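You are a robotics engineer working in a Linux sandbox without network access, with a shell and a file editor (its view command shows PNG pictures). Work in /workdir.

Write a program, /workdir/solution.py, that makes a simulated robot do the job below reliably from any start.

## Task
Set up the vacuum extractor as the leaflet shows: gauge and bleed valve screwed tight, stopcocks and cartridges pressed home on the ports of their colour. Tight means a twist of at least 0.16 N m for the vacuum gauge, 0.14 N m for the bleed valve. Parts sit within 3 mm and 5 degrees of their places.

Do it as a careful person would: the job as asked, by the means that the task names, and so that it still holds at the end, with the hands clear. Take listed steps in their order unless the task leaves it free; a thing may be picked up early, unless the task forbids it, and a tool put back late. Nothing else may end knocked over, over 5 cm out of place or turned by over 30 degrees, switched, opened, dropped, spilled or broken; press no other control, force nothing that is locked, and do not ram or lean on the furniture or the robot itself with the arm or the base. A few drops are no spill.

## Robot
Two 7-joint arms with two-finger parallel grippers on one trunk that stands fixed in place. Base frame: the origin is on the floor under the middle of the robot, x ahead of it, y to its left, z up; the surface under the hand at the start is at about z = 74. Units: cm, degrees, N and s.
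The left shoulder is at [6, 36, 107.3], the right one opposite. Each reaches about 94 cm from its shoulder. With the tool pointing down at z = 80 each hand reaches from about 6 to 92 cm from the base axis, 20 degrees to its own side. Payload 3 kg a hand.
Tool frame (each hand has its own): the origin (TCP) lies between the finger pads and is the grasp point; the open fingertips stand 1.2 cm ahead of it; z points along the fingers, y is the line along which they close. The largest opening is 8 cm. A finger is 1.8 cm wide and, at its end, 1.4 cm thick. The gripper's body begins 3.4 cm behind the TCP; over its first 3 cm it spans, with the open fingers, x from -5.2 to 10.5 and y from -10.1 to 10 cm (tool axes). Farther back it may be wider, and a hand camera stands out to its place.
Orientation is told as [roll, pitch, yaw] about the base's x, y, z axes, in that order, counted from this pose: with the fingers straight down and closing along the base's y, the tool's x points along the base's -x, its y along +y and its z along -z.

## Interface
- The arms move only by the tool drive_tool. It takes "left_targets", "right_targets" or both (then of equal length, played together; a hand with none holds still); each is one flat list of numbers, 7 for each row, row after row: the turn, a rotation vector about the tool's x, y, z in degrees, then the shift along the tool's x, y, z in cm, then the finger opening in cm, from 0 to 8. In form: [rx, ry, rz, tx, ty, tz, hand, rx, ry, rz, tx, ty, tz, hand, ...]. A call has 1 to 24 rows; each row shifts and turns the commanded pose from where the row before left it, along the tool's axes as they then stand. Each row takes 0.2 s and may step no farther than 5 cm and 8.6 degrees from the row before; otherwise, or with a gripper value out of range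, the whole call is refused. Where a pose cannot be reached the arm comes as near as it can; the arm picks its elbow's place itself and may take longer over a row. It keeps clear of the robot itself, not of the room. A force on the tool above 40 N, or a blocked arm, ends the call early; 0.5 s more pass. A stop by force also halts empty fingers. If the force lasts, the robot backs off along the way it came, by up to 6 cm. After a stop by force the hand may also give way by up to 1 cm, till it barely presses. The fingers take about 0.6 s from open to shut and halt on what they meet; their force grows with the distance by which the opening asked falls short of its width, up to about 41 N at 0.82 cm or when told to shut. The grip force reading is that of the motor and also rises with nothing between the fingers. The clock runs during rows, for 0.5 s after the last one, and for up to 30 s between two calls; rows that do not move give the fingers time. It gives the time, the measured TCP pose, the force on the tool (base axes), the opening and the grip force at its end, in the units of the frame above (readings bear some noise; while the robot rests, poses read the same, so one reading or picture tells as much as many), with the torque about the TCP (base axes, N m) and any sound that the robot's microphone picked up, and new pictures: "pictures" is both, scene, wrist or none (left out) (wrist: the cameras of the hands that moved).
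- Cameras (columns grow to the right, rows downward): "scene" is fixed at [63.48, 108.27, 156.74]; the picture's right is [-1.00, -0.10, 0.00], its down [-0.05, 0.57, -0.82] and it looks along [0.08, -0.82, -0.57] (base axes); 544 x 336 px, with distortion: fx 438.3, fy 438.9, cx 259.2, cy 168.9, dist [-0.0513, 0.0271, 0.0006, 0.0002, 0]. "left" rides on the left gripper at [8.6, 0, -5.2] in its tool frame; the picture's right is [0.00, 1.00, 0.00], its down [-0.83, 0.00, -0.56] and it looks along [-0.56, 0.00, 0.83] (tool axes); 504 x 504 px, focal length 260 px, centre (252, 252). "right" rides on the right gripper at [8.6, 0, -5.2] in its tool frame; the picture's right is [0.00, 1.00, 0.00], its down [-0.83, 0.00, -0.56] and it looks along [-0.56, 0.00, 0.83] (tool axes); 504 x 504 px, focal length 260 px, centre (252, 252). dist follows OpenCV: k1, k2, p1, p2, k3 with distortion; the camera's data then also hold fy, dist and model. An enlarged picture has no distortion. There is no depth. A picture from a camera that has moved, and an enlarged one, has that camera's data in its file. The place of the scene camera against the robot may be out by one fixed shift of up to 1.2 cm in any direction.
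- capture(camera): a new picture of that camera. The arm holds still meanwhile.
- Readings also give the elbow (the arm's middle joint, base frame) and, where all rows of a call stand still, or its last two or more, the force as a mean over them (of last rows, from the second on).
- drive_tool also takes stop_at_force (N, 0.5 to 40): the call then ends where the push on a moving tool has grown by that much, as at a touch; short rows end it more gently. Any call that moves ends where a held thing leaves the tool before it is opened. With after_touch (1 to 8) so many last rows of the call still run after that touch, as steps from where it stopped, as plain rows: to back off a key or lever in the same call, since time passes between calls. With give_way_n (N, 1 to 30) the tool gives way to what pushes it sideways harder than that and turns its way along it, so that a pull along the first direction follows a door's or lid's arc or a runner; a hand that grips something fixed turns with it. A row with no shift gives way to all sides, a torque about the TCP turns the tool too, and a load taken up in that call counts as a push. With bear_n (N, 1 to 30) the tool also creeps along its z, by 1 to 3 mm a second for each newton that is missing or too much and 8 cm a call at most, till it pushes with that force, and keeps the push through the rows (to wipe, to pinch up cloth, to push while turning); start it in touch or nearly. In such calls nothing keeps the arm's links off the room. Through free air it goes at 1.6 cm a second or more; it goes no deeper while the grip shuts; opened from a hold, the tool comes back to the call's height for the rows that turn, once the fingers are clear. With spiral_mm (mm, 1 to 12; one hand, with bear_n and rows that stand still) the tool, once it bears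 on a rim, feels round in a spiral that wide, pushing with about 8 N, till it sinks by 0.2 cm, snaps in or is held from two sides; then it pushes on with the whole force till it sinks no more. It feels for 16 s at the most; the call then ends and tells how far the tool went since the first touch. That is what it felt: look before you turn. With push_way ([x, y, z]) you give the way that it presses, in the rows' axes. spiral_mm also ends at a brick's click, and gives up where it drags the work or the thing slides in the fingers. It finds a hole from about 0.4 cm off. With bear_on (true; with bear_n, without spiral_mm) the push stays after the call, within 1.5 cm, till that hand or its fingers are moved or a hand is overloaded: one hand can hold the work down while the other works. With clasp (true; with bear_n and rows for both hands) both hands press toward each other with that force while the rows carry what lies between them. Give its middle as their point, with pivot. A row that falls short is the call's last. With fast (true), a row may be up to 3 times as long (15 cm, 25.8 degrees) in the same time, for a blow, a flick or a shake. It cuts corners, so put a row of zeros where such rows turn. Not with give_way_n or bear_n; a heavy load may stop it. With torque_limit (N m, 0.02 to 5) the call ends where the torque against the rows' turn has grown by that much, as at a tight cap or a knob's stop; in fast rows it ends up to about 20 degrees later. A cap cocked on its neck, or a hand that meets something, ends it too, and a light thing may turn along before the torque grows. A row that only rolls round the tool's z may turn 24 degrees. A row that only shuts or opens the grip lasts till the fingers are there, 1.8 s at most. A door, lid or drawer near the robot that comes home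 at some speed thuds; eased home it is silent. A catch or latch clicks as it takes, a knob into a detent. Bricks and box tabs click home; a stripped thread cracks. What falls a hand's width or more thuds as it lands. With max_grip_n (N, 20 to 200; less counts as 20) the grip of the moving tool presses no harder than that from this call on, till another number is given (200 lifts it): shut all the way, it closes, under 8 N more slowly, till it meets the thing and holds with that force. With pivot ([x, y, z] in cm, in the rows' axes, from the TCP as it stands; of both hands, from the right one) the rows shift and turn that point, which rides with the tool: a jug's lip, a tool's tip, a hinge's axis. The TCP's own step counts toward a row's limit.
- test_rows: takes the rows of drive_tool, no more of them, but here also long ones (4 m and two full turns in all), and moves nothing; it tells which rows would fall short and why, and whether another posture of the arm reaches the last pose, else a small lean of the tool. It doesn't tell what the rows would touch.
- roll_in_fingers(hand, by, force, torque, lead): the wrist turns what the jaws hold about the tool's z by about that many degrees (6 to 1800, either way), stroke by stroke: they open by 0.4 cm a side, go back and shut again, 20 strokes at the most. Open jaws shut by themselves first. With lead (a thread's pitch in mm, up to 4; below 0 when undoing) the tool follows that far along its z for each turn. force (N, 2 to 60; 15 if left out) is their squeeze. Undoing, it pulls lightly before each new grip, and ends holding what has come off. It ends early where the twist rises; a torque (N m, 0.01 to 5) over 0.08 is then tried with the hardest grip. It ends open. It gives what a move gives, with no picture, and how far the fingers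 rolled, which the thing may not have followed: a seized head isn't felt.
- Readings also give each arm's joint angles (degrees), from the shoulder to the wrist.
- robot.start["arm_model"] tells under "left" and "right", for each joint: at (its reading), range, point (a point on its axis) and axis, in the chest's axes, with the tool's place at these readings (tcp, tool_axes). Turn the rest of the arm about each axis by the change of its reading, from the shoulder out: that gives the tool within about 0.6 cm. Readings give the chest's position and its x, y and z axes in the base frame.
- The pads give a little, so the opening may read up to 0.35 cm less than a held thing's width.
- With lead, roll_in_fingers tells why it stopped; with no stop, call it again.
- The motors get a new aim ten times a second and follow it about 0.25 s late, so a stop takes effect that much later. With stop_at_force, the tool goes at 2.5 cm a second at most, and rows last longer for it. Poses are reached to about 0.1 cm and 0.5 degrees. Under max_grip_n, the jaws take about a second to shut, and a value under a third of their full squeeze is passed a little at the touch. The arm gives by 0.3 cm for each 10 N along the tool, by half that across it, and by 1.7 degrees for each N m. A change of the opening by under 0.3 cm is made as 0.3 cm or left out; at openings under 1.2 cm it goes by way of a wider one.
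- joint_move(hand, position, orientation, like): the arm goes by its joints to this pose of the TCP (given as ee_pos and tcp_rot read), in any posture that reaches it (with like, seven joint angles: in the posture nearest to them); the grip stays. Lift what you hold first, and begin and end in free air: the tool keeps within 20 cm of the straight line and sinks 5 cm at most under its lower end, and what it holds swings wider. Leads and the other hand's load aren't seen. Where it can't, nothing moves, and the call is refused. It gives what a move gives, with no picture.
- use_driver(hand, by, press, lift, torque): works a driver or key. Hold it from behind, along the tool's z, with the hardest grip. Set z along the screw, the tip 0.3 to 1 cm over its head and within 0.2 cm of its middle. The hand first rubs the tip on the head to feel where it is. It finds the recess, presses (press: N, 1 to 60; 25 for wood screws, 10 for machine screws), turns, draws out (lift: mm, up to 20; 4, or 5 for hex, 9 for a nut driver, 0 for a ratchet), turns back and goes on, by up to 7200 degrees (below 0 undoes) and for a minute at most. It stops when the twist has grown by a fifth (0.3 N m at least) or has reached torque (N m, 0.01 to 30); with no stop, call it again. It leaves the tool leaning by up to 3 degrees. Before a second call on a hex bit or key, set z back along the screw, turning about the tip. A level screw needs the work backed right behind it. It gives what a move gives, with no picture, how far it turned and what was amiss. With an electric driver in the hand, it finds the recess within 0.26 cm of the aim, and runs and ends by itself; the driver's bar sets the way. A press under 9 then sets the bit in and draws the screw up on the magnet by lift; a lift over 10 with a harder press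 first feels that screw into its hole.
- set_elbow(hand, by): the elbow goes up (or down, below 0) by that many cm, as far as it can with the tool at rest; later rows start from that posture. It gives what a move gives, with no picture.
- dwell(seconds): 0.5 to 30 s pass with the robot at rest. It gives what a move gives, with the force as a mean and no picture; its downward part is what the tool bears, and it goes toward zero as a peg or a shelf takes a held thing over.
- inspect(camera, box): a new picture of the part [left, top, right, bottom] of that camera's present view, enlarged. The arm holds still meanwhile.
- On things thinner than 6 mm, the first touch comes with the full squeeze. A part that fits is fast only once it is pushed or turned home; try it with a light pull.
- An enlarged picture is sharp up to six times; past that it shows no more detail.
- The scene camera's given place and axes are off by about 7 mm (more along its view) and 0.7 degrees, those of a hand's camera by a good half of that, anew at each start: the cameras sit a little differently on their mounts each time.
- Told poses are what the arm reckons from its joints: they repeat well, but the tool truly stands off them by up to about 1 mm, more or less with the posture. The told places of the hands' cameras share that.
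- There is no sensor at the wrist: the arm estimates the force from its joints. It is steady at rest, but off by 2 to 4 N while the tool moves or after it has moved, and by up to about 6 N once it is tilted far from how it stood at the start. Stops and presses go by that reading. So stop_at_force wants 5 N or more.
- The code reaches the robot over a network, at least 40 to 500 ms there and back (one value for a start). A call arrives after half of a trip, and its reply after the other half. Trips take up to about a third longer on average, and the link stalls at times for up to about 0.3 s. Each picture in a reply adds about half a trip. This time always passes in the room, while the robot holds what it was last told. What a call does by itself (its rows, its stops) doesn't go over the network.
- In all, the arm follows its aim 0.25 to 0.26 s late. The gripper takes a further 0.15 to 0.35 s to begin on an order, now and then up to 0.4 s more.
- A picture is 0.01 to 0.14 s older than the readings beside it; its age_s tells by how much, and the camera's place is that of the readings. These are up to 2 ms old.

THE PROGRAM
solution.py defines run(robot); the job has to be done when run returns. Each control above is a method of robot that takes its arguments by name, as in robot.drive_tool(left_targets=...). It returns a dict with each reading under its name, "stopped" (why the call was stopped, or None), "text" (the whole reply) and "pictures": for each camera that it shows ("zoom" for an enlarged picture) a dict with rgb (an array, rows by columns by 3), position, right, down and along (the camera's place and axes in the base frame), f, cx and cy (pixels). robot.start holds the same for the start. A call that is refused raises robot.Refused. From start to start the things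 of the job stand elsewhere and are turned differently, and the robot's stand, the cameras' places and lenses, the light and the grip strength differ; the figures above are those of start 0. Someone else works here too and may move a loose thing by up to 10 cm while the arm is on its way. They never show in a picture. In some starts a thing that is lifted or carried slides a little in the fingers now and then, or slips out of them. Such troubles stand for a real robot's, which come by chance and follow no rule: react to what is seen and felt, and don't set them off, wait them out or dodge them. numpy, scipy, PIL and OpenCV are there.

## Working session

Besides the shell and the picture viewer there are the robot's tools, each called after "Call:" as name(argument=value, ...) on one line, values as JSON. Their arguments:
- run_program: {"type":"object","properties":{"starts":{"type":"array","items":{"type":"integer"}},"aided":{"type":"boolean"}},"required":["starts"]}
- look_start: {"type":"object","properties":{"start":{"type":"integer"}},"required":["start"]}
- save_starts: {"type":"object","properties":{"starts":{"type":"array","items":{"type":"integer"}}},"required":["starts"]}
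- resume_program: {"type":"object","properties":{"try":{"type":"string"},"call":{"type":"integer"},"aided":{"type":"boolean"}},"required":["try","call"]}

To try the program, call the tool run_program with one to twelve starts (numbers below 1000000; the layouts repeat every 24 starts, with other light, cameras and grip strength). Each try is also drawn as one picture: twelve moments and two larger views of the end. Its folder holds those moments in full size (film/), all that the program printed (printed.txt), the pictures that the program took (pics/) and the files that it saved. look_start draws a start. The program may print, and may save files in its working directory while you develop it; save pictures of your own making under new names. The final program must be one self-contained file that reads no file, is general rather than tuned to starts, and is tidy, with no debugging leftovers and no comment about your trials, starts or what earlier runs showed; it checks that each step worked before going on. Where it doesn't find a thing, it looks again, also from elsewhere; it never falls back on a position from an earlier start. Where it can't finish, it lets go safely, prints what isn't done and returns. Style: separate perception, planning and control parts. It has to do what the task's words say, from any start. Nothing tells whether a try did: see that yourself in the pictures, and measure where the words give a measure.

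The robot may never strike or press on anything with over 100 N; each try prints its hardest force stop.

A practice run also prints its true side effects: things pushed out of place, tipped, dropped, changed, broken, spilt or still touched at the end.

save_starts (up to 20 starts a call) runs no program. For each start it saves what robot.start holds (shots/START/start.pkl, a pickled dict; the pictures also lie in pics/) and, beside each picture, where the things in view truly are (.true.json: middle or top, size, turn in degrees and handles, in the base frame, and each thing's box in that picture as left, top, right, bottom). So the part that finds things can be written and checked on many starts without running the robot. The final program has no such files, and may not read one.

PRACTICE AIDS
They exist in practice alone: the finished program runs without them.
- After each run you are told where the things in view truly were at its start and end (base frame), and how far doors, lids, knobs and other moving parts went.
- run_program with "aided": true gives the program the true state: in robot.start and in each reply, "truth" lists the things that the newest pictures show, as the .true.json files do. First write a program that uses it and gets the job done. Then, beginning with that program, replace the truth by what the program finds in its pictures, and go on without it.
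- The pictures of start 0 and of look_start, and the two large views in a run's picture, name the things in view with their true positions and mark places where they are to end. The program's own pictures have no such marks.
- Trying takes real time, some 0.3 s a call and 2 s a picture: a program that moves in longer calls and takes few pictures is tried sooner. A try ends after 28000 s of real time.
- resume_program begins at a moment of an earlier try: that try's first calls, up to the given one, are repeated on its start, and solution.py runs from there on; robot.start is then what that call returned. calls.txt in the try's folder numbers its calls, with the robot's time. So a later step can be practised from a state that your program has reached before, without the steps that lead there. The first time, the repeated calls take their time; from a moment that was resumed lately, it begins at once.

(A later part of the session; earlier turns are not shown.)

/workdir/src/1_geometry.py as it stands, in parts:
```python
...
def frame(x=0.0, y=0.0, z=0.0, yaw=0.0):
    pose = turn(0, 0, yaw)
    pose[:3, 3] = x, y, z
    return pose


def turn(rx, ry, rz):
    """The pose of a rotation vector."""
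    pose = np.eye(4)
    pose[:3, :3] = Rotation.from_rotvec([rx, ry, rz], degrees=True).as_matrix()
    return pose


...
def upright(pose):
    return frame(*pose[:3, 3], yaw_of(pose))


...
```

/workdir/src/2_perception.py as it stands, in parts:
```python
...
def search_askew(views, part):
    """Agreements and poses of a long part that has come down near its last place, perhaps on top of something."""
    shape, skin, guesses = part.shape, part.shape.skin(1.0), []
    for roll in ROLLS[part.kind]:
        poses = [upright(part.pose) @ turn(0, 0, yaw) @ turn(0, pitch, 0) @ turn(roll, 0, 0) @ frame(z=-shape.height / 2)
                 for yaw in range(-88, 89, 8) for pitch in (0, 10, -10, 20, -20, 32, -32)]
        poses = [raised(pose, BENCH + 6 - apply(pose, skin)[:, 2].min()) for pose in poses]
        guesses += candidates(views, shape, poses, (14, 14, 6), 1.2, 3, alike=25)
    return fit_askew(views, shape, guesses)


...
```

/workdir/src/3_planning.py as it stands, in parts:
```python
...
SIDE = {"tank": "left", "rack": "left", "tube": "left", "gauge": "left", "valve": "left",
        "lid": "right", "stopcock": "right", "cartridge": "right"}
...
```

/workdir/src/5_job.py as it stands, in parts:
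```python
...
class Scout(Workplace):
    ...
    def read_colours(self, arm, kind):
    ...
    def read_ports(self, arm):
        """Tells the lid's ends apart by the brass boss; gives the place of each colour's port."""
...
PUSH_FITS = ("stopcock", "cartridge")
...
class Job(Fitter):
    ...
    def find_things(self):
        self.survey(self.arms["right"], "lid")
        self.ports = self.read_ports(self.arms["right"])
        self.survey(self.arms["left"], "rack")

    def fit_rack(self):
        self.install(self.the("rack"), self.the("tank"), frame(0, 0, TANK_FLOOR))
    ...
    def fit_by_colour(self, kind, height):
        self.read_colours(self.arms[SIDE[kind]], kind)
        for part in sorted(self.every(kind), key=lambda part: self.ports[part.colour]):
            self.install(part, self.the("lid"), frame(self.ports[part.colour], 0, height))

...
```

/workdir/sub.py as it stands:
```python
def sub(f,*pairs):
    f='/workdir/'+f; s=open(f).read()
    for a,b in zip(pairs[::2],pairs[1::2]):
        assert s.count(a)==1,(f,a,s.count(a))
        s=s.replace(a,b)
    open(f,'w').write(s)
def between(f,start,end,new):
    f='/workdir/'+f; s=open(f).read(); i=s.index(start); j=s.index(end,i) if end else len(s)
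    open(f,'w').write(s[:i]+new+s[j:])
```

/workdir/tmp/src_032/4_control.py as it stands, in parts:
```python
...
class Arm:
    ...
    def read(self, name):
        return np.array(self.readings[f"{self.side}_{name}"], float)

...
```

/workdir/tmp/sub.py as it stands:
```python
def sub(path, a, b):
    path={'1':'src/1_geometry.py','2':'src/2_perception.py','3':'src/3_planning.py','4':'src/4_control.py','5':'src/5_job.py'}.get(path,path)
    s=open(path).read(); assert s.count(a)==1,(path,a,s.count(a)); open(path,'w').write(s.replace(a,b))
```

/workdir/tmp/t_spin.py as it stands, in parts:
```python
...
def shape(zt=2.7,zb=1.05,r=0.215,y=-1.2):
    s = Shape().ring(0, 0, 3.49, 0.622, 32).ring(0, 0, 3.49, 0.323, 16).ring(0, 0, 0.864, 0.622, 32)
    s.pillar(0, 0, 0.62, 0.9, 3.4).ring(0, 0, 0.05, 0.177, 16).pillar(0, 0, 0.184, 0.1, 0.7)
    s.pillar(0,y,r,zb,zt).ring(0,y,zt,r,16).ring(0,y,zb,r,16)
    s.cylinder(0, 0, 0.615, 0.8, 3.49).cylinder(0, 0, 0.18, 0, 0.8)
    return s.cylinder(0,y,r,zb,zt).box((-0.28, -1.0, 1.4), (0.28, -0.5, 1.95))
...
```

```bash
cd /workdir && cat src/3_planning.py src/4_control.py
```

```text
# ======================================================================
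# Planning
# ======================================================================

SIGN = {"left": 1, "right": -1}
OTHER = {"left": "right", "right": "left"}
# The hand that handles each part.
SIDE = {"tank": "left", "rack": "left", "tube": "left", "gauge": "left", "valve": "left",
        "lid": "right", "stopcock": "right", "cartridge": "right"}
SHOULDER = {side: np.array([6, 36 * sign, 107.3]) for side, sign in SIGN.items()}


def split(tool, side):
    """A tool's orientation as a lean (rotation vector) after a yaw, counted within the wrist's range."""
    axis = np.cross((0, 0, -1), tool[:3, 2])
    lean = axis * (180 - tilt_of(tool)) / max(np.linalg.norm(axis), 1e-9)
    middle = -85 * SIGN[side]
    return np.r_[lean, middle + wrap(yaw_of(turn(*-lean) @ tool @ FINGERS_DOWN) - middle)]


def between(start, goal, side, step, angle=8.0):
    """Tool poses along the straight way, without the start."""
    begin, end = (np.r_[pose[:3, 3], split(pose, side)] for pose in (start, goal))
    span = end - begin
    count = int(np.ceil(max(np.linalg.norm(span[:3]) / step, (np.linalg.norm(span[3:6]) + abs(span[6])) / angle, 1)))
    return [frame(*values[:3]) @ turn(*values[3:6]) @ tool_at((0, 0, 0), values[6])
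            for values in np.linspace(begin, end, count + 1)[1:]]


def route(start, goal, side, body, things, floor, margin=1.5):
    """Tool poses from start to goal that carry the body's points (tool frame) over the floor and the things."""
    poses = [start] + between(start, goal, side, 3.0)
    clouds = [apply(pose, body) for pose in poses]
    needed = np.array([pose[2, 3] + max(lift_over(points, things, margin), floor - points[:, 2].min())
                       for pose, points in zip(poses, clouds)])
    needed = np.max([needed, np.r_[needed[1:], 0], np.r_[0, needed[:-1]]], axis=0)
    heights = np.minimum(np.maximum.accumulate(needed), np.maximum.accumulate(needed[::-1])[::-1])
    poses = [raised(pose, height - pose[2, 3]) for pose, height in zip(poses, heights)]
    return [poses[0], *poses, poses[-1], goal, goal]


def short_of(tool, distance):
    """The tool pose drawn back as nearly upward as it can go without a finger brushing what lies between them."""
    way = np.eye(3)[2] - tool[2, 1] * tool[:3, 1]
    return moved(tool, distance * way / np.linalg.norm(way))


def lift_over(points, things, margin):
    """How far the points must rise to pass over the things."""
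    lift = 0
    for thing in things:
        level = inv(upright(thing.pose))
        corners, local = apply(level @ thing.pose, thing.shape.corners), apply(level, points)
        low, high = corners.min(0) - margin, corners.max(0) + margin
        over = ((local > low) & (local < high))[:, :2].all(1)
        if over.any():
            lift = max(lift, high[2] - local[over, 2].min())
    return lift


def wrist_points(tool, side):
    """The wrist's middle, and the end of the forearm, which stands off it toward the shoulder."""
    wrist = apply(tool, (0, 0, -20.7))
    aside = np.cross(tool[:3, 2], np.cross(SHOULDER[side] - wrist, tool[:3, 2]))
    return np.array([wrist, wrist + 8.8 * aside / np.linalg.norm(aside)])


def forearm_points(tool, side):
    """The middles of balls round the wrist and the forearm, which has a side plate toward the other arm."""
    wrist, end = wrist_points(tool, side)
    back = SHOULDER[side] + (0, 0, 15) - end
    inner = SIGN[side] * np.cross(back, tool[:3, 2])
    back, inner = (vector / np.linalg.norm(vector) for vector in (back, inner))
    return np.array([wrist, end, end + 6.5 * inner, end + 5.5 * inner + 9 * back, end + 3 * inner + 18 * back])


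def reach_margin(tool, side):
    """How much farther the arm could stretch; below 0 where the pose is beyond the arm or the wrist."""
    wrist, forearm = wrist_points(tool, side) - SHOULDER[side]
    roll = SIGN[side] * (split(tool, side)[3] - bearing(wrist))
    most_lean = min(69, 47 + abs(wrap(bearing(tool[:, 2]) - bearing(wrist))) / 2)
    return min(71.9 - np.linalg.norm(forearm), (roll + 195) / 3, (80 - roll) / 3, (most_lean - 180 + tilt_of(tool)) / 3)


def within_reach(tool, side):
    """The tool pose, drawn level toward the shoulder if it lies too far out for the arm."""
    while np.linalg.norm(wrist_points(tool, side)[1] - SHOULDER[side]) > 71.4:
        inward = (SHOULDER[side] - tool[:3, 3]) * (1, 1, 0)
        tool = moved(tool, 0.5 * inward / np.linalg.norm(inward))
    return tool


def clearance(points, things, enough=3.0, from_above=True):
    """The least distance, up to enough, of the points from the bench and the things."""
    least = min(enough, points[:, 2].min() - BENCH)
    columns = np.ascontiguousarray(points.T)
    for thing in things:
        pose = thing.pose
        corners = apply(pose, thing.shape.corners)
        (x0, y0, _), (x1, y1, z1), (x, y, z) = corners.min(0) - least, corners.max(0) + least, columns
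        near = points[(x > x0) & (x < x1) & (y > y0) & (y < y1) & (z < z1)]
        if len(near) and least > -0.5:
            least = min(least, thing.shape.distance(apply(inv(pose), near), from_above and pose[2, 2] > 0.98))
    return least


@lru_cache
def hand_points(opening):
    """The gripper's skin, closely spaced near the fingers."""
    fine, coarse = hand_shape(opening).skin(0.5), hand_shape(opening).skin(1.5)
    return np.vstack([fine[fine[:, 2] > -5], coarse[coarse[:, 2] <= -5]])


def pose_cost(tool, side, opening, things, rise=8):
    """How ill suited a tool pose is, with the way up from it; infinite where it is no option."""
    margin = min(reach_margin(tool, side), reach_margin(raised(tool, rise), side))
    if margin < 0.8:
        return np.inf
    hand = apply(tool, hand_points(opening))
    room = min(clearance(hand, things, 1.0), (BACK + 0.3 * (hand[:, 2] - BENCH) - hand[:, 0]).min())
    if room < 0.12 or (cramp := 6.8 - clearance(forearm_points(tool, side), things, 6.8)) > 1.6:
        return np.inf
    return 1 / room + 6 * cramp + 2 * max(0, 3.5 - margin) + abs(split(tool, side)[3] + 60 * SIGN[side]) / 200


def feasible(options):
    """Of tuples that begin with a cost, those where it is finite; the cheapest first."""
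    return sorted((option for option in options if option[0] < np.inf), key=first)


def cheapest(options):
    """Of tuples that begin with a cost, the feasible one with the least; else an infinite cost and None."""
    return next(iter(feasible(options)), (np.inf, None))


# For each part: the height of the TCP over its foot, the yaws of the hand against it, and whether it may lean.
# A stopcock turns between the pads unless they meet a pair of its six flats.
ANY_YAW = range(0, 360, 10)
GRIPS = {"rack": (9.4, (90, 270), False), "lid": (4.72, (90, 270), False),
         "tube": (9.55, ANY_YAW, True), "gauge": (3.1, ANY_YAW, False), "valve": (3.25, ANY_YAW, False),
         "stopcock": (4.12, range(0, 360, 60), False), "cartridge": (5.8, ANY_YAW, True)}
LONG = ("rack", "lid")
# These sit alike however they are turned about their axis.
ROUND = ("tube", "valve", "cartridge")


def plan_place(kind, grip, seat, side, things):
    """The cost and the tool pose that put a part, held at grip (in the tool frame), into a seat.

    In a holder a part may stand turned in any way, but a lever is best turned to the front.
    """
    spins = ANY_YAW if kind in ROUND or seat.base.kind in STOCK else (0,)
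    options = []
    for spin in spins:
        tool = seat.pose @ turn(0, 0, spin) @ inv(grip)
        askew = abs(wrap(spin)) if SHAPES[kind].lever else 0
        options.append((pose_cost(tool, side, OPENING[kind], things) + askew / 60, tool))
    return cheapest(options)


def mishaps(part, hold):
    """A cost for a hold that is like those that have failed on the part."""
    return 4 * sum(distance < 1 and angle < 25 for distance, angle in (apart(hold, bad) for bad in part.bad_holds))


def pick_options(part, side, things):
    """The cost and the tool pose, in the part's frame, of each way to take a standing part; the best first."""
    height, yaws, may_lean = GRIPS[part.kind]
    options = []
    for lean, yaw in itertools.product((0, 10, -10, 20, -20, 30, -30) if may_lean else (0,), yaws):
        hold = tool_at((0, 0, height), yaw, lean)
        cost = pose_cost(part.pose @ hold, side, OPENING[part.kind], things)
        options.append((cost + max(lean, -1.5 * lean) / 5 + mishaps(part, hold), hold))
    return feasible(options)


def plan_pick(part, seat, side, things):
    """The tool pose, in the part's frame, from which to take it: if possible one that also serves at the seat."""
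    options, placing = pick_options(part, side, things), {}
    if not options:
        raise Trouble(f"no room or reach to take the {part}")
    least, best = np.inf, options[0][1]
    for cost, hold in options:
        if cost > least:
            break
        key = (hold[2] if part.kind in ROUND else hold).round(3).tobytes()
        if key not in placing:
            placing[key] = plan_place(part.kind, inv(hold), seat, side, things)[0]
        if cost + placing[key] < least:
            least, best = cost + placing[key], hold
    return best


def corner_first(mouth, side):
    """Poses that lead a long part into the tank along two walls, first with the corner nearest the shoulder."""
    mirror = np.diag([-SIGN[side], -1, 1, 1])
    corner = frame(11.4, 3.5, 0)
    stages = ((-0.3, -0.3, 0.6, -7, 3), (-0.3, -0.3, -0.45, -7, 3), (0.22, -0.3, -0.45, -7, 3),
              (0.22, -0.3, -0.45, -7, 0), (0.22, 0.2, -0.45, -7, 0), (0.22, 0.2, -0.45, 0, 0),
              (0.22, 0.2, -0.6, 0, 0), (0, 0, -1.0, 0, 0))
    return [mouth @ mirror @ frame(x, y, z) @ corner @ turn(roll, pitch, 0) @ inv(corner) @ mirror
            for x, y, z, roll, pitch in stages]


def tank_grip(tank_pose, lean=0, tilt=0):
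    """The tool pose that takes the tank by the middle of its front wall, leaning along it and tilted across it."""
    return tank_pose @ frame(0, -3.9, TANK_RIM - 0.8) @ turn(tilt, 0, 0) @ tool_at((0, 0, 0), 0, lean)


def plan_tank_grip(tank_pose, things):
    """The lean and the tilt, as slight as may be, with which the hand gets at the tank; None if it cannot."""
    return cheapest((pose_cost(tank_grip(tank_pose, lean, tilt), SIDE["tank"], OPENING["tank"], things)
                     + abs(lean) / 3 + tilt, (lean, tilt))
                    for lean in (0, -7, -14, 7, 14) for tilt in range(0, 31, 3))[1]


def outline_gap(tank_pose, points):
    """The least level distance of the points from the tank's outline."""
    out = np.abs(apply(inv(tank_pose), points)[:, :2]) - (12.2, 4.2)
    return np.linalg.norm(np.maximum(out, 0), axis=1).min(initial=np.inf)


def room_needed(part, side, things):
    """For each way to take a part, the points of the hand that lie low enough to meet the closed tank."""
    hand = hand_shape(OPENING[part.kind]).skin(1.0)
    clouds = [apply(part.pose @ hold, hand) for _, hold in pick_options(part, side, things)
              if part.kind != "stopcock" or abs(hold[1, 1]) > 0.99]
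    return [points[points[:, 2] < BENCH + TANK_RIM + 1.5] for points in clouds]


def plan_tank(tank, things):
    """A place near the tank's own where both hands reach its ports and that leaves room at the small parts."""
    start = upright(tank.pose)
    others = np.vstack([thing.points(1.0) for thing in things])
    needs = [room_needed(part, SIDE[part.kind], [thing for thing in things if thing is not part])
             for part in things if part.kind in ("gauge", "valve", "stopcock")]

    def effort(place):
        margin = min(reach_margin(tool_at(apply(place, (x, 0, 22)), -60 * SIGN[side]), side)
                     for side, x in (("right", PORTS[0]), ("left", BOSSES["valve"])))
        distance, angle = apart(start, place)
        return 15 * max(0, 2.8 - margin) + (distance > 0) * 8 + distance + angle / 10

    def hindrance(place):
        for options in needs:
            free = sum(outline_gap(place, points) > 0.8 for points in options)
            if free < len(options) / 5:
                return np.inf
        if place is start:
            return 0
        if outline_gap(place, others) < 1.8:
            return np.inf
        way = between(tank_grip(start), tank_grip(place), "left", 1.5)
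        return 3 * max(lift_over(apply(tool, base), things, 1.2) for tool in way)

    base = apply(inv(tank_grip(np.eye(4))), Shape().rectangle(12.2, 4.2, 0).points)
    places = [start] + [frame(x, y, start[2, 3], yaw) for x in range(58, 80) for y in range(-6, 17)
                        for yaw in range(-110, -60, 10)]
    best, least = start, np.inf
    for cost, place in feasible(zip(map(effort, places), places)):
        if cost > least:
            break
        cost += hindrance(place)
        if cost < least:
            best, least = place, cost
    return best


def plan_views(points, side, things):
    """Two tool poses, well apart, from which the hand's camera sees most of the points."""
    middle, hand = points.mean(0), hand_shape(3.0)
    inward = (SHOULDER[side] - middle) * (1, 1, 0) / np.linalg.norm((SHOULDER[side] - middle)[:2])
    options = []
    for yaw, back, pitch in itertools.product(range(0, 360, 30), (0, 6, 12, 18), (0, -20, 20)):
        tool = tool_at(middle + back * inward + (0, 0, 13), yaw, pitch)
        tool = raised(tool, lift_over(apply(tool, hand_points(3.0)), things, 2))
        if reach_margin(tool, side) > 1.5:
            camera = tool @ MOUNT
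            local = apply(inv(camera), points)
            seen = (np.abs(local[:, :2]) < 0.85 * local[:, 2:]).all(1)
            seen &= ~hidden(points, camera[:3, 3], [(hand, tool), *screens_of(things)], 0.3)
            options.append((np.linalg.norm(local.mean(0)) / 100 + abs(pitch) / 600 - seen.mean(), tool))
    if not options:
        raise Trouble("no camera gets near enough")
    best = cheapest(options)[1]
    second = cheapest(option for option in options if apart(option[1] @ MOUNT, best @ MOUNT)[0] > 11)[1]
    return [best] if second is None else [best, second]


# The heights on a fallen part's axis at which the pads may close.
STATIONS = {"tube": (8.4, 6.5, 9.3, 4, 1), "gauge": (2.85, 1.95), "valve": (2.85, 1.85),
            "stopcock": (3.0, 2.4, 1.75, 1.1), "cartridge": (5.9, 3.7, 1.6), "rack": (8.6, 9.4, 7.6)}
# The hand's pitches at the bench; beyond them its body meets the bench before the fingers.
PITCHES = (0, 15, 27, 40, 52, -15, -27)


def has_fallen_over(part):
    """Tells whether a part has to be stood up before it can be taken by its usual grip."""
    return part.carrier is None and part.kind in STATIONS and (part.kind not in LONG or tilt_of(part.pose) > 40)


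def between_pads(points, margin):
    """The middle and the width, along the tool's y, of those points (tool frame) that closing fingers meet."""
    met = points[(np.abs(points[:, [0, 2]] - (0, 0.3)) < 0.9 + margin).all(1), 1]
    return ((met.max() + met.min()) / 2, np.ptp(met)) if len(met) else (0, 0)


def fallen_options(part, side, things, attitudes, shifts):
    """Cost, tool pose and opening of each way to take a fallen part, with the hand in one of the attitudes.

    Where the hand is shifted along its closing line, one finger sweeps the part toward the other.
    """
    skin, stations, options = part.points(0.25), STATIONS[part.kind], []
    for station, attitude, aside in itertools.product(stations, attitudes, (0, 0.55, -0.55)):
        point = apply(part.pose, (0, 0, station))
        tool = off_bench(moved(attitude, point) @ frame(aside, 0, -0.2), 2.0)
        middle, width = between_pads(apply(inv(tool), skin), 0.15)
        for shift in shifts if width > 0 and reach_margin(tool, side) > -2 else ():
            opening = np.ceil(4 * width + 8 * abs(shift) + 2.4) / 4
            shifted = off_bench(tool @ frame(0, middle + shift), min(opening, 8))
            x, _, z = apply(inv(shifted), point)
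            if opening <= 8 and abs(x) < 0.85 and z < 1.0:
                cost = pose_cost(shifted, side, opening, [*things, part], 5) + mishaps(part, inv(part.pose) @ shifted)
                options.append((cost + abs(aside) + abs(shift) + abs(station - stations[0]) / 4, shifted, opening))
    return feasible(options)


def off_bench(tool, opening):
    """The tool pose, raised if need be until the hand clears the bench."""
    return raised(tool, max(0, BENCH + 0.15 - tool[2, 3] - (hand_points(opening) @ tool[2, :3]).min()))


def settled_grips(part):
    """The ways (tool frame) in which a part just picked off the bench may have settled between the pads."""
    square = turn(0, 0, -((bearing(part.local[:, 2]) + 90) % 180 - 90)) @ part.local
    grips = [part.local, turn(0, -25, 0) @ square, turn(0, 25, 0) @ square]
    grips += [square @ turn(0, 0, spin) for spin in (range(-30, 31, 15) if part.shape.lever else (0,))]
    return [frame(0, -between_pads(apply(grip, part.shape.skin(0.25)), 0)[0]) @ grip for grip in grips]


def plan_stand(kind, grip, slots, side, things):
    """The cost and the slot in which a held part is best stood up."""
    return cheapest((plan_place(kind, grip, slot, side, things)[0], slot) for slot in slots)


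def laying_pitch(kind, grip):
    """The hand's pitch for putting a held part on the bench, the TCP's height there, and how ill the part then lies."""
    body = apply(grip, SHAPES[kind].skin())
    options = []
    for pitch in range(-54, 55, 2):
        tool = tool_at((0, 0, 0), 0, pitch)
        part, hand = (apply(tool, points)[:, 2].min() for points in (body, hand_points(3.0)))
        misfit = abs(tilt_of(tool @ grip) - (90 if kind in TELLTALE else 0)) + abs(pitch) / 50
        options.append((misfit + 40 * max(0, part - hand), pitch, BENCH + max(0.03 - part, 0.15 - hand)))
    return cheapest(options)


def plan_lay(kind, grip, side, things):
    """The tool pose that puts a held part on a clear patch of the bench, so that its own hand can take it well."""
    _, pitch, z = laying_pitch(kind, grip)
    spots = [np.array([x, y * SIGN[SIDE[kind]], z]) for x in range(60, 78, 3) for y in range(-6, 43, 3)]
    spots = feasible((spot[0] / 10 - room_at(spot, things), spot)
                     for spot in spots if reach_margin(tool_at(spot, -60 * SIGN[side]), side) > 3)
    options = []
    for (cost, spot), yaw in itertools.product(spots[:12], range(0, 360, 20)):
        tool = tool_at(spot, yaw, pitch)
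        pose = tool @ grip
        if clearance(apply(raised(pose, 1.2), SHAPES[kind].skin(1.0)), things) > 1:
            again = tool if kind in LONG else tool_at(spot + (0, 0, 1), bearing(pose[:, 2]), max(PITCHES))
            cost += pose_cost(tool, side, 8.0, things) + min(30, pose_cost(again, SIDE[kind], 8.0, things))
            options.append((cost, tool))
    tool = cheapest(options)[1]
    if tool is None:
        raise Trouble(f"no clear patch for the {kind}")
    return tool


def room_at(spot, things):
    """The level distance, up to 14 cm, from a spot to the nearest thing."""
    return min([14, *(np.linalg.norm((thing.points(1.5) - spot)[:, :2], axis=1).min() for thing in things)])


def rescue_searches(part):
    """Side, attitudes and shifts with which to try for a fallen part: the plain ways first, then the awkward ones."""
    sides = sorted(SIGN, key=lambda side: side != SIDE[part.kind])
    around = range(0, 360, 12)
    square = around if abs(part.pose[2, 2]) > 0.97 else bearing(part.pose[:, 2]) + np.array([0, 180])
    for side in sides:
        yield side, [tool_at((0, 0, 0), yaw, pitch) for yaw in square for pitch in PITCHES], (0,)
    for shifts, side in itertools.product(((0,), (-2.8, -1.8, -0.8, 0.8, 1.8, 2.8)), sides):
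        outward = bearing(part.pose[:3, 3] - SHOULDER[side])
        leaning = [frame(yaw=outward) @ turn(0, -lean, 0) @ tool_at((0, 0, 0), yaw)
                   for lean in (8, 15, 24) for yaw in around]
        yield side, leaning + [tool_at((0, 0, 0), yaw, pitch) for yaw in around for pitch in PITCHES], shifts


def plan_rescue(part, slots, things):
    """Side, tool pose and opening with which to take a fallen part: to stand it up, or else to lay it down better."""
    for side, attitudes, shifts in rescue_searches(part):
        standing_up, laying = [], []
        for cost, tool, opening in fallen_options(part, side, things, attitudes, shifts)[:80]:
            grip = inv(tool) @ part.pose
            sideways, askew, along = grip[:3, 2]
            # To guide the part into a slot, the camera has to see it from the side, not along its axis.
            if along < -0.35 and sideways < 0.3 and abs(askew) < 0.15 and len(standing_up) < 12:
                standing_up.append((cost + plan_stand(part.kind, grip, slots, side, things)[0], tool, opening))
            laying.append((cost + laying_pitch(part.kind, grip)[0] / 5 + 10 * abs(askew), tool, opening))
        if options := feasible(standing_up) or feasible(laying):
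            return side, *options[0][1:]
    raise Trouble(f"the {part} lies where no hand can take it")


# ======================================================================
# Control
# ======================================================================

class Arm:
    """One arm with its gripper and camera."""

    def __init__(self, robot, side, readings):
        self.robot, self.side, self.readings = robot, side, readings
        # The opening asked for, the opening at the last grasp, what is held, and the sounds so far.
        self.jaws, self.width, self.load, self.heard = 8.0, 0.0, [], ""
        self.correction = np.eye(4)

    def read(self, name):
        return np.array(self.readings[f"{self.side}_{name}"], float)

    @property
    def pose(self):
        pose = frame(*self.read("ee_pos"))
        pose[:3, :3] = Rotation.from_euler("xyz", self.read("tcp_rot"), degrees=True).as_matrix()
        return pose @ FINGERS_DOWN

    @property
    def opening(self):
        return float(self.read("opening"))

    def call(self, control, **arguments):
        """Gives the reason why the call was stopped, or None."""
        try:
            reply = getattr(self.robot, control)(**arguments)
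        except self.robot.Refused as refusal:
            raise Trouble(f"the {self.side} arm refused: {refusal}") from refusal
        self.readings.update(reply)
        self.heard += str(reply.get("heard", ""))
        return reply["stopped"]

    def drive(self, rows, **options):
        """Plays the rows; tells whether they were stopped."""
        for start in range(0, len(rows), 24):
            targets = [float(value) for row in rows[start:start + 24] for value in (*row, self.jaws)]
            stopped = self.call("drive_tool", **{f"{self.side}_targets": targets}, **options)
            if self.load and self.opening < self.width - 0.3:
                raise Trouble(f"the {self.load[0]} slipped in the fingers")
            if stopped:
                return True
        return False

    def feel(self, *goals, step=4.0, **options):
        """Moves through the poses; tells whether something stopped the hand."""
        poses = [self.pose]
        for goal in goals:
            poses += between(poses[-1], goal, self.side, step)
        steps = [inv(before) @ after for before, after in zip(poses, poses[1:])]
        return self.drive([np.r_[rotvec(one), one[:3, 3]] for one in steps], **options)

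    def move(self, *goals, **options):
        if self.feel(*goals, **options):
            raise Trouble(f"the {self.side} hand met something on its way")

    def rise(self, height, step=1.5):
        self.move(*[raised(self.pose, height)] * 2, step=step)

    def grip(self, opening):
        self.jaws = float(np.clip(opening, 0, 8))
        self.drive([np.zeros(6)] * 6)

    def grasp(self, thing, narrowest, widest):
        self.grip(0)
        if not narrowest < self.opening < widest:
            raise Trouble(f"the fingers did not close on the {thing} as they should")
        self.width = self.opening
        thing.put(thing.pose, self)

    def still_holds(self):
        """Shuts the fingers anew on the load; tells whether it is still between them."""
        if not self.load:
            return False
        self.width = 0.0
        self.grip(0)
        self.width = self.opening
        return self.width > 0.3

    def screw(self, torque):
        """Turns what the fingers hold clockwise, stroke by stroke; tells whether the twist reached the torque."""
        for _ in range(5):
            stopped = self.call("roll_in_fingers", hand=self.side, by=1080, force=15, torque=torque, lead=1.0)
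            self.jaws = min(8.0, self.opening)
            if stopped:
                return "rose to the torque" in stopped
        return False

    def look(self, points=None, screens=()):
        """A picture of the hand's camera, enlarged round the points."""
        box = [0, 0, 504, 504]
        if points is not None:
            local = apply(inv(self.pose @ MOUNT @ self.correction), points)
            pixels = np.clip(252 + 260 * local[:, :2] / np.maximum(local[:, 2:], 1), 0, 504)
            half = np.clip(np.ptp(pixels, axis=0).max() / 2 + 10, 42, 252)
            middle = np.clip((pixels.min(0) + pixels.max(0)) / 2, half, 504 - half)
            box = [int(value) for value in (*middle - half, *middle + half)]
        picture = self.robot.inspect(camera=self.side, box=box)["pictures"]["zoom"]
        return View(picture, self.correction, [(hand_shape(self.opening), self.pose), *screens])
```

```bash
cd /workdir && cat exp.sh body.py devtail.py rep.sh rep2.sh; cat tmp/b3.py; cat tmp/sub.py; cat dev.py; cat pick.py
```

```text
#!/bin/sh
cat src/[1-5]_*.py devtail.py ${1:-body.py} > solution.py && python -c "import solution"

def run(robot):
    J = Job(Counted(robot))
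    try:
        for name, step in J.steps: step()
        print('DONE')
    except Exception:
        print(_tb.format_exc()[-900:])
        for arm in J.arms.values(): say(arm, 'end'); keep(arm.look(), 'end')
    try: J.leave()
    except Exception: print(_tb.format_exc()[-900:])
    mark(J, 'end'); dump()


# ---------------------------------------------------------------- dev only
import pickle as _pk, traceback as _tb, time as _time
LOG = []; NCALL = [0]
import builtins as _bi
_lf = []
def print(*a):
    if not _lf: _lf.append(open('log.txt', 'w'))
    _bi.print(*a, file=_lf[0], flush=True)
def say(arm, tag=''):
    r = arm.readings; h = arm.side
    st = (r.get('stopped') or '').replace('the force on the tool changed by as much as was asked', 'touch').split('; the commanded')[0].replace('stopped in ', '')
    print(tag, 'call', NCALL[0], 't', r['time'], r[h+'_ee_pos'], r[h+'_tcp_rot'], 'F', r[h+'_ft_force'], 'Tz', r[h+'_wrist_torque'][2], 'o', r[h+'_opening'], r[h+'_finger_force'], st[:130], r.get('heard') or '')
def keep(view, tag, items=()):
    LOG.append(dict(tag=tag, rgb=cv2.imencode('.jpg', view.rgb, [1, 97, cv2.IMWRITE_JPEG_SAMPLING_FACTOR, cv2.IMWRITE_JPEG_SAMPLING_FACTOR_444])[1].ravel(), told=view.told, pose=view.pose, f=view.focal, centre=view.centre, screens=[(s.solids, p) for s, p in view.screens],
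                    marks=[view.project(view.edges(s, p)[0]) for s, p in items], poses=[p for s, p in items], call=NCALL[0]))
def ps(p): return '(%.2f %.2f %.2f | yaw %.2f tilt %.2f)' % (*p[:3, 3], yaw_of(p), tilt_of(p))
def pl(p): return '(%.2f %.2f %.2f | dir %.0f tilt %.1f)' % (*p[:3, 3], bearing(p[:, 2]), tilt_of(p))
def dump(): _pk.dump(LOG, open('log.pkl', 'wb'))
def _wrap(name):
    f = getattr(Job, name)
    def g(self, arm, x, *a, **k):
        thing = x.base if name == 'measure_seat' else x
        before = thing.pose.copy()
        out = f(self, arm, x, *a, **k)
        mark, view = out
        d = inv(arm.pose if name == 'measure_held' else upright(before))
        ch = (d @ thing.pose)[:3, 3] - (d @ before)[:3, 3]
        extra = part_colour(view, thing, thing.pose) if thing.colour and name == 'measure' else ''
        print('  [%d] %s %s %.2f %s change %s rot %s' % (len(LOG), name, thing, mark, ps(thing.pose), ch.round(2), rotvec(d @ thing.pose @ inv(before) @ inv(d)).round(2)), extra)
        keep(view, f'{name} {thing}', [(thing.whole, thing.pose)]); LOG[-1]['tool'] = arm.pose; LOG[-1]['before'] = before
        return out
    setattr(Job, name, g)
for _n in ('locate', 'measure', 'measure_held', 'measure_seat', 'measure_seated'): _wrap(_n)
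_sb = search_bench
def search_bench(view, shape, middle, spans):
    r = _sb(view, shape, middle, spans)
    print('  [%d] search %.2f %s next %.2f' % (len(LOG), r[0][0], ps(r[0][1]), max([b for b, Q in r if apart(Q, r[0][1])[0] > 1] + [0])))
    keep(view, 'search', [(shape, r[0][1])]); return r
_cal = calibrate
def calibrate(groups, shape, poses):
    c, P = _cal(groups, shape, poses)
    print('  calib', c[:3, 3].round(2), rotvec(c).round(2), ps(P), [round(agreement([v], shape, P), 2) for g in groups for v in g]); return c, P
_fp = fit_perched
def fit_perched(views, part, spot):
    m, P = _fp(views, part, spot)
    print('  [%d] perched %s %.2f %s off %s' % (len(LOG), part, m, ps(P), (P - spot)[:3, 3].round(2)))
    for v in views: keep(v, f'perched {part}', [(part.shape, P)])
    return m, P
_tt = telltales
def telltales(view, part, things, count):
    r = _tt(view, part, things, count)
    print('  [%d] telltales %s' % (len(LOG), part), [p.round(1).tolist() for p in r]); keep(view, f'overview {part}')
    LOG[-1]['marks'] = [view.project(np.array(r))] if r else []; LOG[-1]['things'] = [(t.kind, t.pose) for t in things]; LOG[-1]['lost'] = part.pose
    return r
_sa = search_askew
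def search_askew(views, part):
    r = _sa(views, part); print('  [%d] askew' % len(LOG), [(round(m, 2), apply(p, (0, 0, part.shape.height / 2)).round(1).tolist(), round(yaw_of(p)), round(tilt_of(p))) for m, p in r[:2]])
    for v in views: keep(v, 'askew', [(part.shape, r[0][1])])
    return r
_so = Job.settle_on
def _s(self, part, views, fits):
    fits = sorted(fits, key=first, reverse=True); ok = _so(self, part, views, fits)
    P = part.pose if ok else fits[0][1]
    print('  [%d] settle %s %s' % (len(LOG), part, ok), pl(P), [(round(m, 2), round(tilt_of(p)), round(clearance(apply(p, part.shape.skin()), [t for t in self.others(part) if t is not part.home], from_above=False), 2)) for m, p in fits[:3]])
    for v in views: keep(v, f'settle {part}', [(part.shape, P)]); LOG[-1]['things'] = [(t.kind, t.pose) for t in self.others(part)]
    return ok
Job.settle_on = _s
def truth_of(J, part):
    T = {}
    for cam in ('scene', 'left', 'right'):
        for t in J.arms['left'].robot.capture(camera=cam).get('truth', []):
            if part.kind in t['name'] and (part.colour or '') in t['name']: T[tuple(t['centre'])] = (t['centre'], t['yaw'], t['tilt'])
    known = [apply(t.pose, (0, 0, t.shape.height / 2)) for t in J.others(part) if t.kind == part.kind]
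    return [t for t in T.values() if all(np.linalg.norm(t[0] - q) > 1 for q in known)]
_find = Job.find
def _f(self, part, seat):
    mark(self, 'find ' + str(part)); print('  lost at', ps(part.pose))
    try: _find(self, part, seat)
    finally: print('  FOUND' if not part.lost else '  NOT FOUND', part, 'on', part.carrier, 'mid', apply(part.pose, (0, 0, part.shape.height / 2)).round(1), pl(part.pose), 'truth', truth_of(self, part) if 'truth' in self.arms['left'].robot.start else '')
Job.find = _f
_pr = plan_rescue
def plan_rescue(part, slots, things):
    t = _time.process_time(); side, tool, opening = _pr(part, slots, things)
    print('  rescue', side, 'lean', split(tool, side).round(0), 'hold', (inv(part.pose) @ tool)[:3, 3].round(2), 'axis in tool', (inv(tool) @ part.pose)[:3, 2].round(2), opening, 'cpu %.0f' % (_time.process_time() - t))
    return side, tool, opening
_pl = plan_lay
def plan_lay(kind, grip, side, things):
    t = _time.process_time(); tool = _pl(kind, grip, side, things)
    print('  lay', side, tool[:3, 3].round(1), split(tool, side).round(0), pl(tool @ grip), 'cpu %.0f' % (_time.process_time() - t)); return tool
_call = Arm.call
def _c(self, control, **a):
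    s = _call(self, control, **a)
    if s or control != 'drive_tool' or self.readings.get('heard'): say(self, '    ' + control[:5] + ' ' + str({k: v for k, v in a.items() if 'targets' not in k and k not in ('hand', 'push_way')}) + ' ' + str(self.readings.get('fingers rolled', '') if control != 'drive_tool' else ''))
    self.readings.pop('heard', None)
    return s
Arm.call = _c
_mv = Arm.move
def _m(self, *goals, **k):
    _mv(self, *goals, **k); d, a = apart(self.pose, goals[-1])
    if d > 0.9 or a > 2.5: print('    !short %.2f cm %.1f deg' % (d, a), goals[-1][:3, 3].round(1), split(goals[-1], self.side).round(0), 'margin %.1f' % reach_margin(goals[-1], self.side), self.readings['text'][:200].replace('\n', ' '))
Arm.move = _m
_gr = Arm.grasp
def _g(self, thing, *a):
    try: _gr(self, thing, *a)
    finally: print('    grasp', thing, 'o', self.opening, 'call', NCALL[0])
Arm.grasp = _g
_ins = Job.insert
def _i(self, arm, part, seat, *a):
    try: _ins(self, arm, part, seat, *a)
    finally: print('    inserted', seat.base, ps(inv(seat.pose) @ part.pose), 'lean %.0f' % np.linalg.norm(split(arm.pose, arm.side)[:3]), 'yaw %.0f' % split(arm.pose, arm.side)[3], 'o', arm.opening)
Job.insert = _i
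class Counted:
    def __init__(s, robot): s.r = robot; s.start = robot.start; s.Refused = robot.Refused
    def __getattr__(s, n):
        def f(**k): NCALL[0] += 1; return getattr(s.r, n)(**k)
        return f
def state_of(J):
    idx = lambda c: J.things.index(c) if c in J.things else (c.side if c is not None else None)
    return dict(things=[(t.kind, t.colour, t.pose.round(5).tolist(), idx(t.carrier), idx(t.home), t.lost, t.fast, [h.round(4).tolist() for h in t.bad_holds]) for t in J.things], arms=[(a.correction.tolist(), a.jaws, a.width) for a in J.arms.values()], ports=J.ports, done=[J.things.index(t) for t in DONE], call=NCALL[0])
DONE = []
def load_state(J, S):
    J.things = [Thing(e[0], np.array(e[2])) for e in S['things']]
    for t, (k, c, p, i, h, lost, fast, bad) in zip(J.things, S['things']):
        t.colour, t.lost, t.fast, t.home, t.bad_holds = c, lost, fast, None if h is None else J.things[h], [np.array(b) for b in bad]
        if i is not None: t.put(np.array(p), J.arms[i] if isinstance(i, str) else J.things[i])
    for a, (c, j, w) in zip(J.arms.values(), S['arms']): a.correction, a.jaws, a.width = np.array(c), j, w
    J.ports = S['ports']; DONE[:] = [J.things[i] for i in S['done']]; NCALL[0] = S['call']
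_T0 = _time.time(); STATES = {}
def mark(J, name):
    print('== %s call %d t %.0f real %.0f cpu %.0f' % (name, NCALL[0], J.arms['left'].readings['time'], _time.time() - _T0, _time.process_time()))
    STATES[NCALL[0]] = state_of(J); _pk.dump(STATES, open('states.pkl', 'wb'))
_inst = Job.install
def _in(self, part, *a):
    if part in DONE: return
    mark(self, str(part)); _inst(self, part, *a); DONE.append(part)
Job.install = _in
_dt = Job.draw_tank
def _d(self): mark(self, 'tank'); return _dt(self)
Job.draw_tank = _d

# forced slips: SLIPS[part] = rows of motion after the grasp at which the fingers open for a moment
SLIPS = {}
_drive = Arm.drive
def _dr(self, rows, **o):
    part = self.load[0] if self.load else None
    if part in SLIPS and not o and any(np.abs(r).max() > 0 for r in rows):
        k = SLIPS[part]
        if k >= len(rows): SLIPS[part] -= len(rows)
        else:
            del SLIPS[part]
            rows = [*rows, *[np.zeros(6)] * 3][:k + 3][-24:]; k = len(rows) - 3
            self.call('drive_tool', **{self.side + '_targets': [float(v) for i, r in enumerate(rows) for v in (*r, 0 if i < k else min(8, self.width + 1))]})
            print('!! FORCED SLIP', part, ps(part.pose))
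            rows = [np.zeros(6)] * 6
    return _drive(self, rows, **o)
Arm.drive = _dr
#!/bin/sh
# non-routine lines of each log
for d in runs/$1*; do echo "#### $d"; grep -vE '^  \[[0-9]+\] (locate|measure|search)|^    (drive|roll_|grasp|inserted)|^  calib|^== [^f]' $d/log.txt | cut -c1-${2:-210} | head -${3:-14}; done
#!/bin/sh
# rep2.sh RUN FROM-PATTERN LINES : condensed recovery log
awk "/$2/,0" runs/*$1/log.txt | grep -vE "locate|lost at|search [0-9]|perched .* 0\.[012]|^  File|telltales" | sed -E 's/np.float64//g; s/ \(the readings.*//; s/ \((left|right) hand\)//; s/ real [0-9]+ cpu [0-9]+//; s/ change .*rot/ rot/' | cut -c1-${4:-175} | head -${3:-50}
SEED = 3; MODES = ['r', 'lg', 'lg', 'r', 'rlg']; TRIES = 6

def run(robot):
    J = Job(Counted(robot)); rng = np.random.default_rng(int(abs(robot.start['left_ee_pos'][0]) * 1000) + SEED)
    mode = MODES[int(rng.integers(len(MODES)))]; print('MODE', mode); fails = []
    def attempt(part, base, spot, slip):
        if len(fails) > 1: return
        if slip: SLIPS[part] = int(rng.choice([1, 2, 3, 4, 5, 6, 7, 8, 9, 10, 11, 13] if part.kind not in LONG else [6, 8, 10, 11, 12, 13, 14]))
        try: J.install(part, base, spot); print('RESULT ok', part, 'slip' if slip else ''); return True
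        except Exception:
            print('RESULT FAIL', part, _tb.format_exc()[-300:]); SLIPS.pop(part, None); fails.append(part)
            J.leave(); part.lost = False
            if part.carrier is not None: part.put(part.pose, None)
    try:
        J.find_things(); J.draw_tank(); tank, rack, lid = map(J.the, ('tank', 'rack', 'lid'))
        if 'r' in mode or 't' in mode or apart(plan_tank(tank, J.others(tank, rack)), tank.pose)[0] > 3:
            if attempt(rack, tank, frame(0, 0, TANK_FLOOR), 'r' in mode) and 't' in mode:
                for tube, x in list(zip(J.every('tube'), sorted(PORTS, key=abs)))[:3]: attempt(tube, rack, frame(x, 0, RACK_BASE), True)
        if set(mode) & set('lgsc'):
            J.draw_tank()
            if attempt(lid, tank, frame(0, 0, TANK_RIM - LID_UNDERSIDE), 'l' in mode):
                if 'g' in mode:
                    if rack.carrier is None: pass
                    for kind, x in BOSSES.items(): attempt(J.the(kind), lid, frame(x, 0, BOSS_TOP - STEM), True)
                if 's' in mode or 'c' in mode:
                    J.read_colours(J.arms['right'], 'stopcock'); ok = []
                    for part in sorted(J.every('stopcock'), key=lambda part: J.ports[part.colour])[:3]:
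                        if attempt(part, lid, frame(J.ports[part.colour], 0, STOPCOCK_FOOT), 's' in mode): ok.append(part.colour)
                    if 'c' in mode:
                        J.read_colours(J.arms['right'], 'cartridge')
                        for part in sorted(J.every('cartridge'), key=lambda part: J.ports[part.colour]):
                            if part.colour in ok: attempt(part, lid, frame(J.ports[part.colour], 0, CARTRIDGE_FOOT), True)
        J.leave(); print('DONE')
    except Exception:
        print(_tb.format_exc()[-900:])
    mark(J, 'end'); dump()
def sub(path, a, b):
    path={'1':'src/1_geometry.py','2':'src/2_perception.py','3':'src/3_planning.py','4':'src/4_control.py','5':'src/5_job.py'}.get(path,path)
    s=open(path).read(); assert s.count(a)==1,(path,a,s.count(a)); open(path,'w').write(s.replace(a,b))
"""helpers for offline work: from dev import *"""
import glob,pickle,time
_src=''.join(open(f).read() for f in sorted(glob.glob('/workdir/src/[1-5]_*.py')))
exec(compile(_src,'solution','exec'))
from tools_montage import montage
from truth import layout
def overlay(view,items,gain=1.3,r=14):
    im=cv2.convertScaleAbs(view.rgb[...,::-1],alpha=gain)
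    for shape,pose in items:
        for u in view.project(view.edges(shape,pose)[0]): cv2.circle(im,tuple((u*16).astype(int)),r,(255,0,255),-1,cv2.LINE_AA,4)
    return im
def load_view(p):
    v=View.__new__(View); v.rgb=p['rgb'] if p['rgb'].ndim==3 else cv2.imdecode(p['rgb'],1); v.smooth=cv2.GaussianBlur(v.rgb.astype(np.float32),(0,0),0.8)
    v.told,v.pose,v.focal,v.centre=p['told'],p['pose'],p['f'],p['centre']; v.size=np.array(v.rgb.shape[1::-1]); v.fields={}; v.screens=[]
    for sol,P in p['screens']:
        s=Shape(); s.solids=sol; v.screens.append((s,P))
    return v
def logs(run): return pickle.load(open(glob.glob(f'/workdir/runs/*{run}*/log.pkl')[-1],'rb'))
def world(run,call):
    S=pickle.load(open(glob.glob(f'/workdir/runs/*{run}*/states.pkl')[-1],'rb'))[call]
    T=[Thing(e[0],np.array(e[2])) for e in S['things']]
    for t,(k,c,p,i,h,lost,fast,bad) in zip(T,S['things']):
        t.colour,t.lost,t.fast,t.home,t.bad_holds=c,lost,fast,None if h is None else T[h],[np.array(b) for b in bad]
        if isinstance(i,int): t.put(np.array(p),T[i])
    return T
"""python pick.py COLS SCALE MARKS run:index ... -> tmp/m.png"""
import sys,pickle,cv2,glob
from tools_montage import montage
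cols,scale,marks=int(sys.argv[1]),float(sys.argv[2]),int(sys.argv[3])
ims=[];tags=[];cache={}
for a in sys.argv[4:]:
    run,idx=a.split(':')
    if run not in cache: cache[run]=pickle.load(open(sorted(glob.glob(f'runs/*{run}/log.pkl'))[-1],'rb'))
    for i in idx.split(','):
        p=cache[run][int(i)]
        im=cv2.convertScaleAbs(cv2.imdecode(p['rgb'],1)[...,::-1],alpha=1.3)
        for m in p.get('marks',[]) if marks else []:
            for u in m: cv2.circle(im,tuple((u*16).astype(int)),12,(255,0,255),-1,cv2.LINE_AA,4)
        ims.append(im);tags.append(f"{run[-7:]} {i}:{p['tag']}")
montage(ims,'tmp/m.png',cols,scale,tags)
```

```bash
cd /workdir && cp -r src tmp/src_037 && python - <<'E'
exec(open('tmp/sub.py').read())
sub('5','''        self.ports = self.read_ports(self.arms["right"])
''','''        self.ports = self.read_ports(self.arms["right"])
        for kind in PUSH_FITS:
            self.read_colours(self.arms["right"], kind)
''')
sub('5','''        self.read_colours(self.arms[SIDE[kind]], kind)
        for part in sorted''','''        for part in sorted''')
sub('2','''        poses = [upright(part.pose) @ turn(0, 0, yaw) @ turn(0, pitch, 0) @ turn(roll, 0, 0) @ frame(z=-shape.height / 2)
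                 for yaw in range(-88, 89, 8) for pitch in (0, 10, -10, 20, -20, 32, -32)]
''','''        rolled = turn(roll, 0, 0) @ frame(z=-shape.height / 2)
        poses = [upright(part.pose) @ turn(0, 0, yaw) @ turn(0, pitch, 0) @ rolled
                 for yaw in range(-88, 89, 8) for pitch in (0, 10, -10, 20, -20, 32, -32)]
''')
E
sed -i "s/J.read_colours(J.arms\['right'\], 'stopcock'); ok = \[\]/ok = []/; /J.read_colours(J.arms\['right'\], 'cartridge')/d" tmp/b3.py
awk 'length>120{print FILENAME": "FNR}' src/*.py; ./exp.sh && echo built; python -m pyflakes --version 2>&1 | head -1
```

```text
built
python3.13: No module named pyflakes
```

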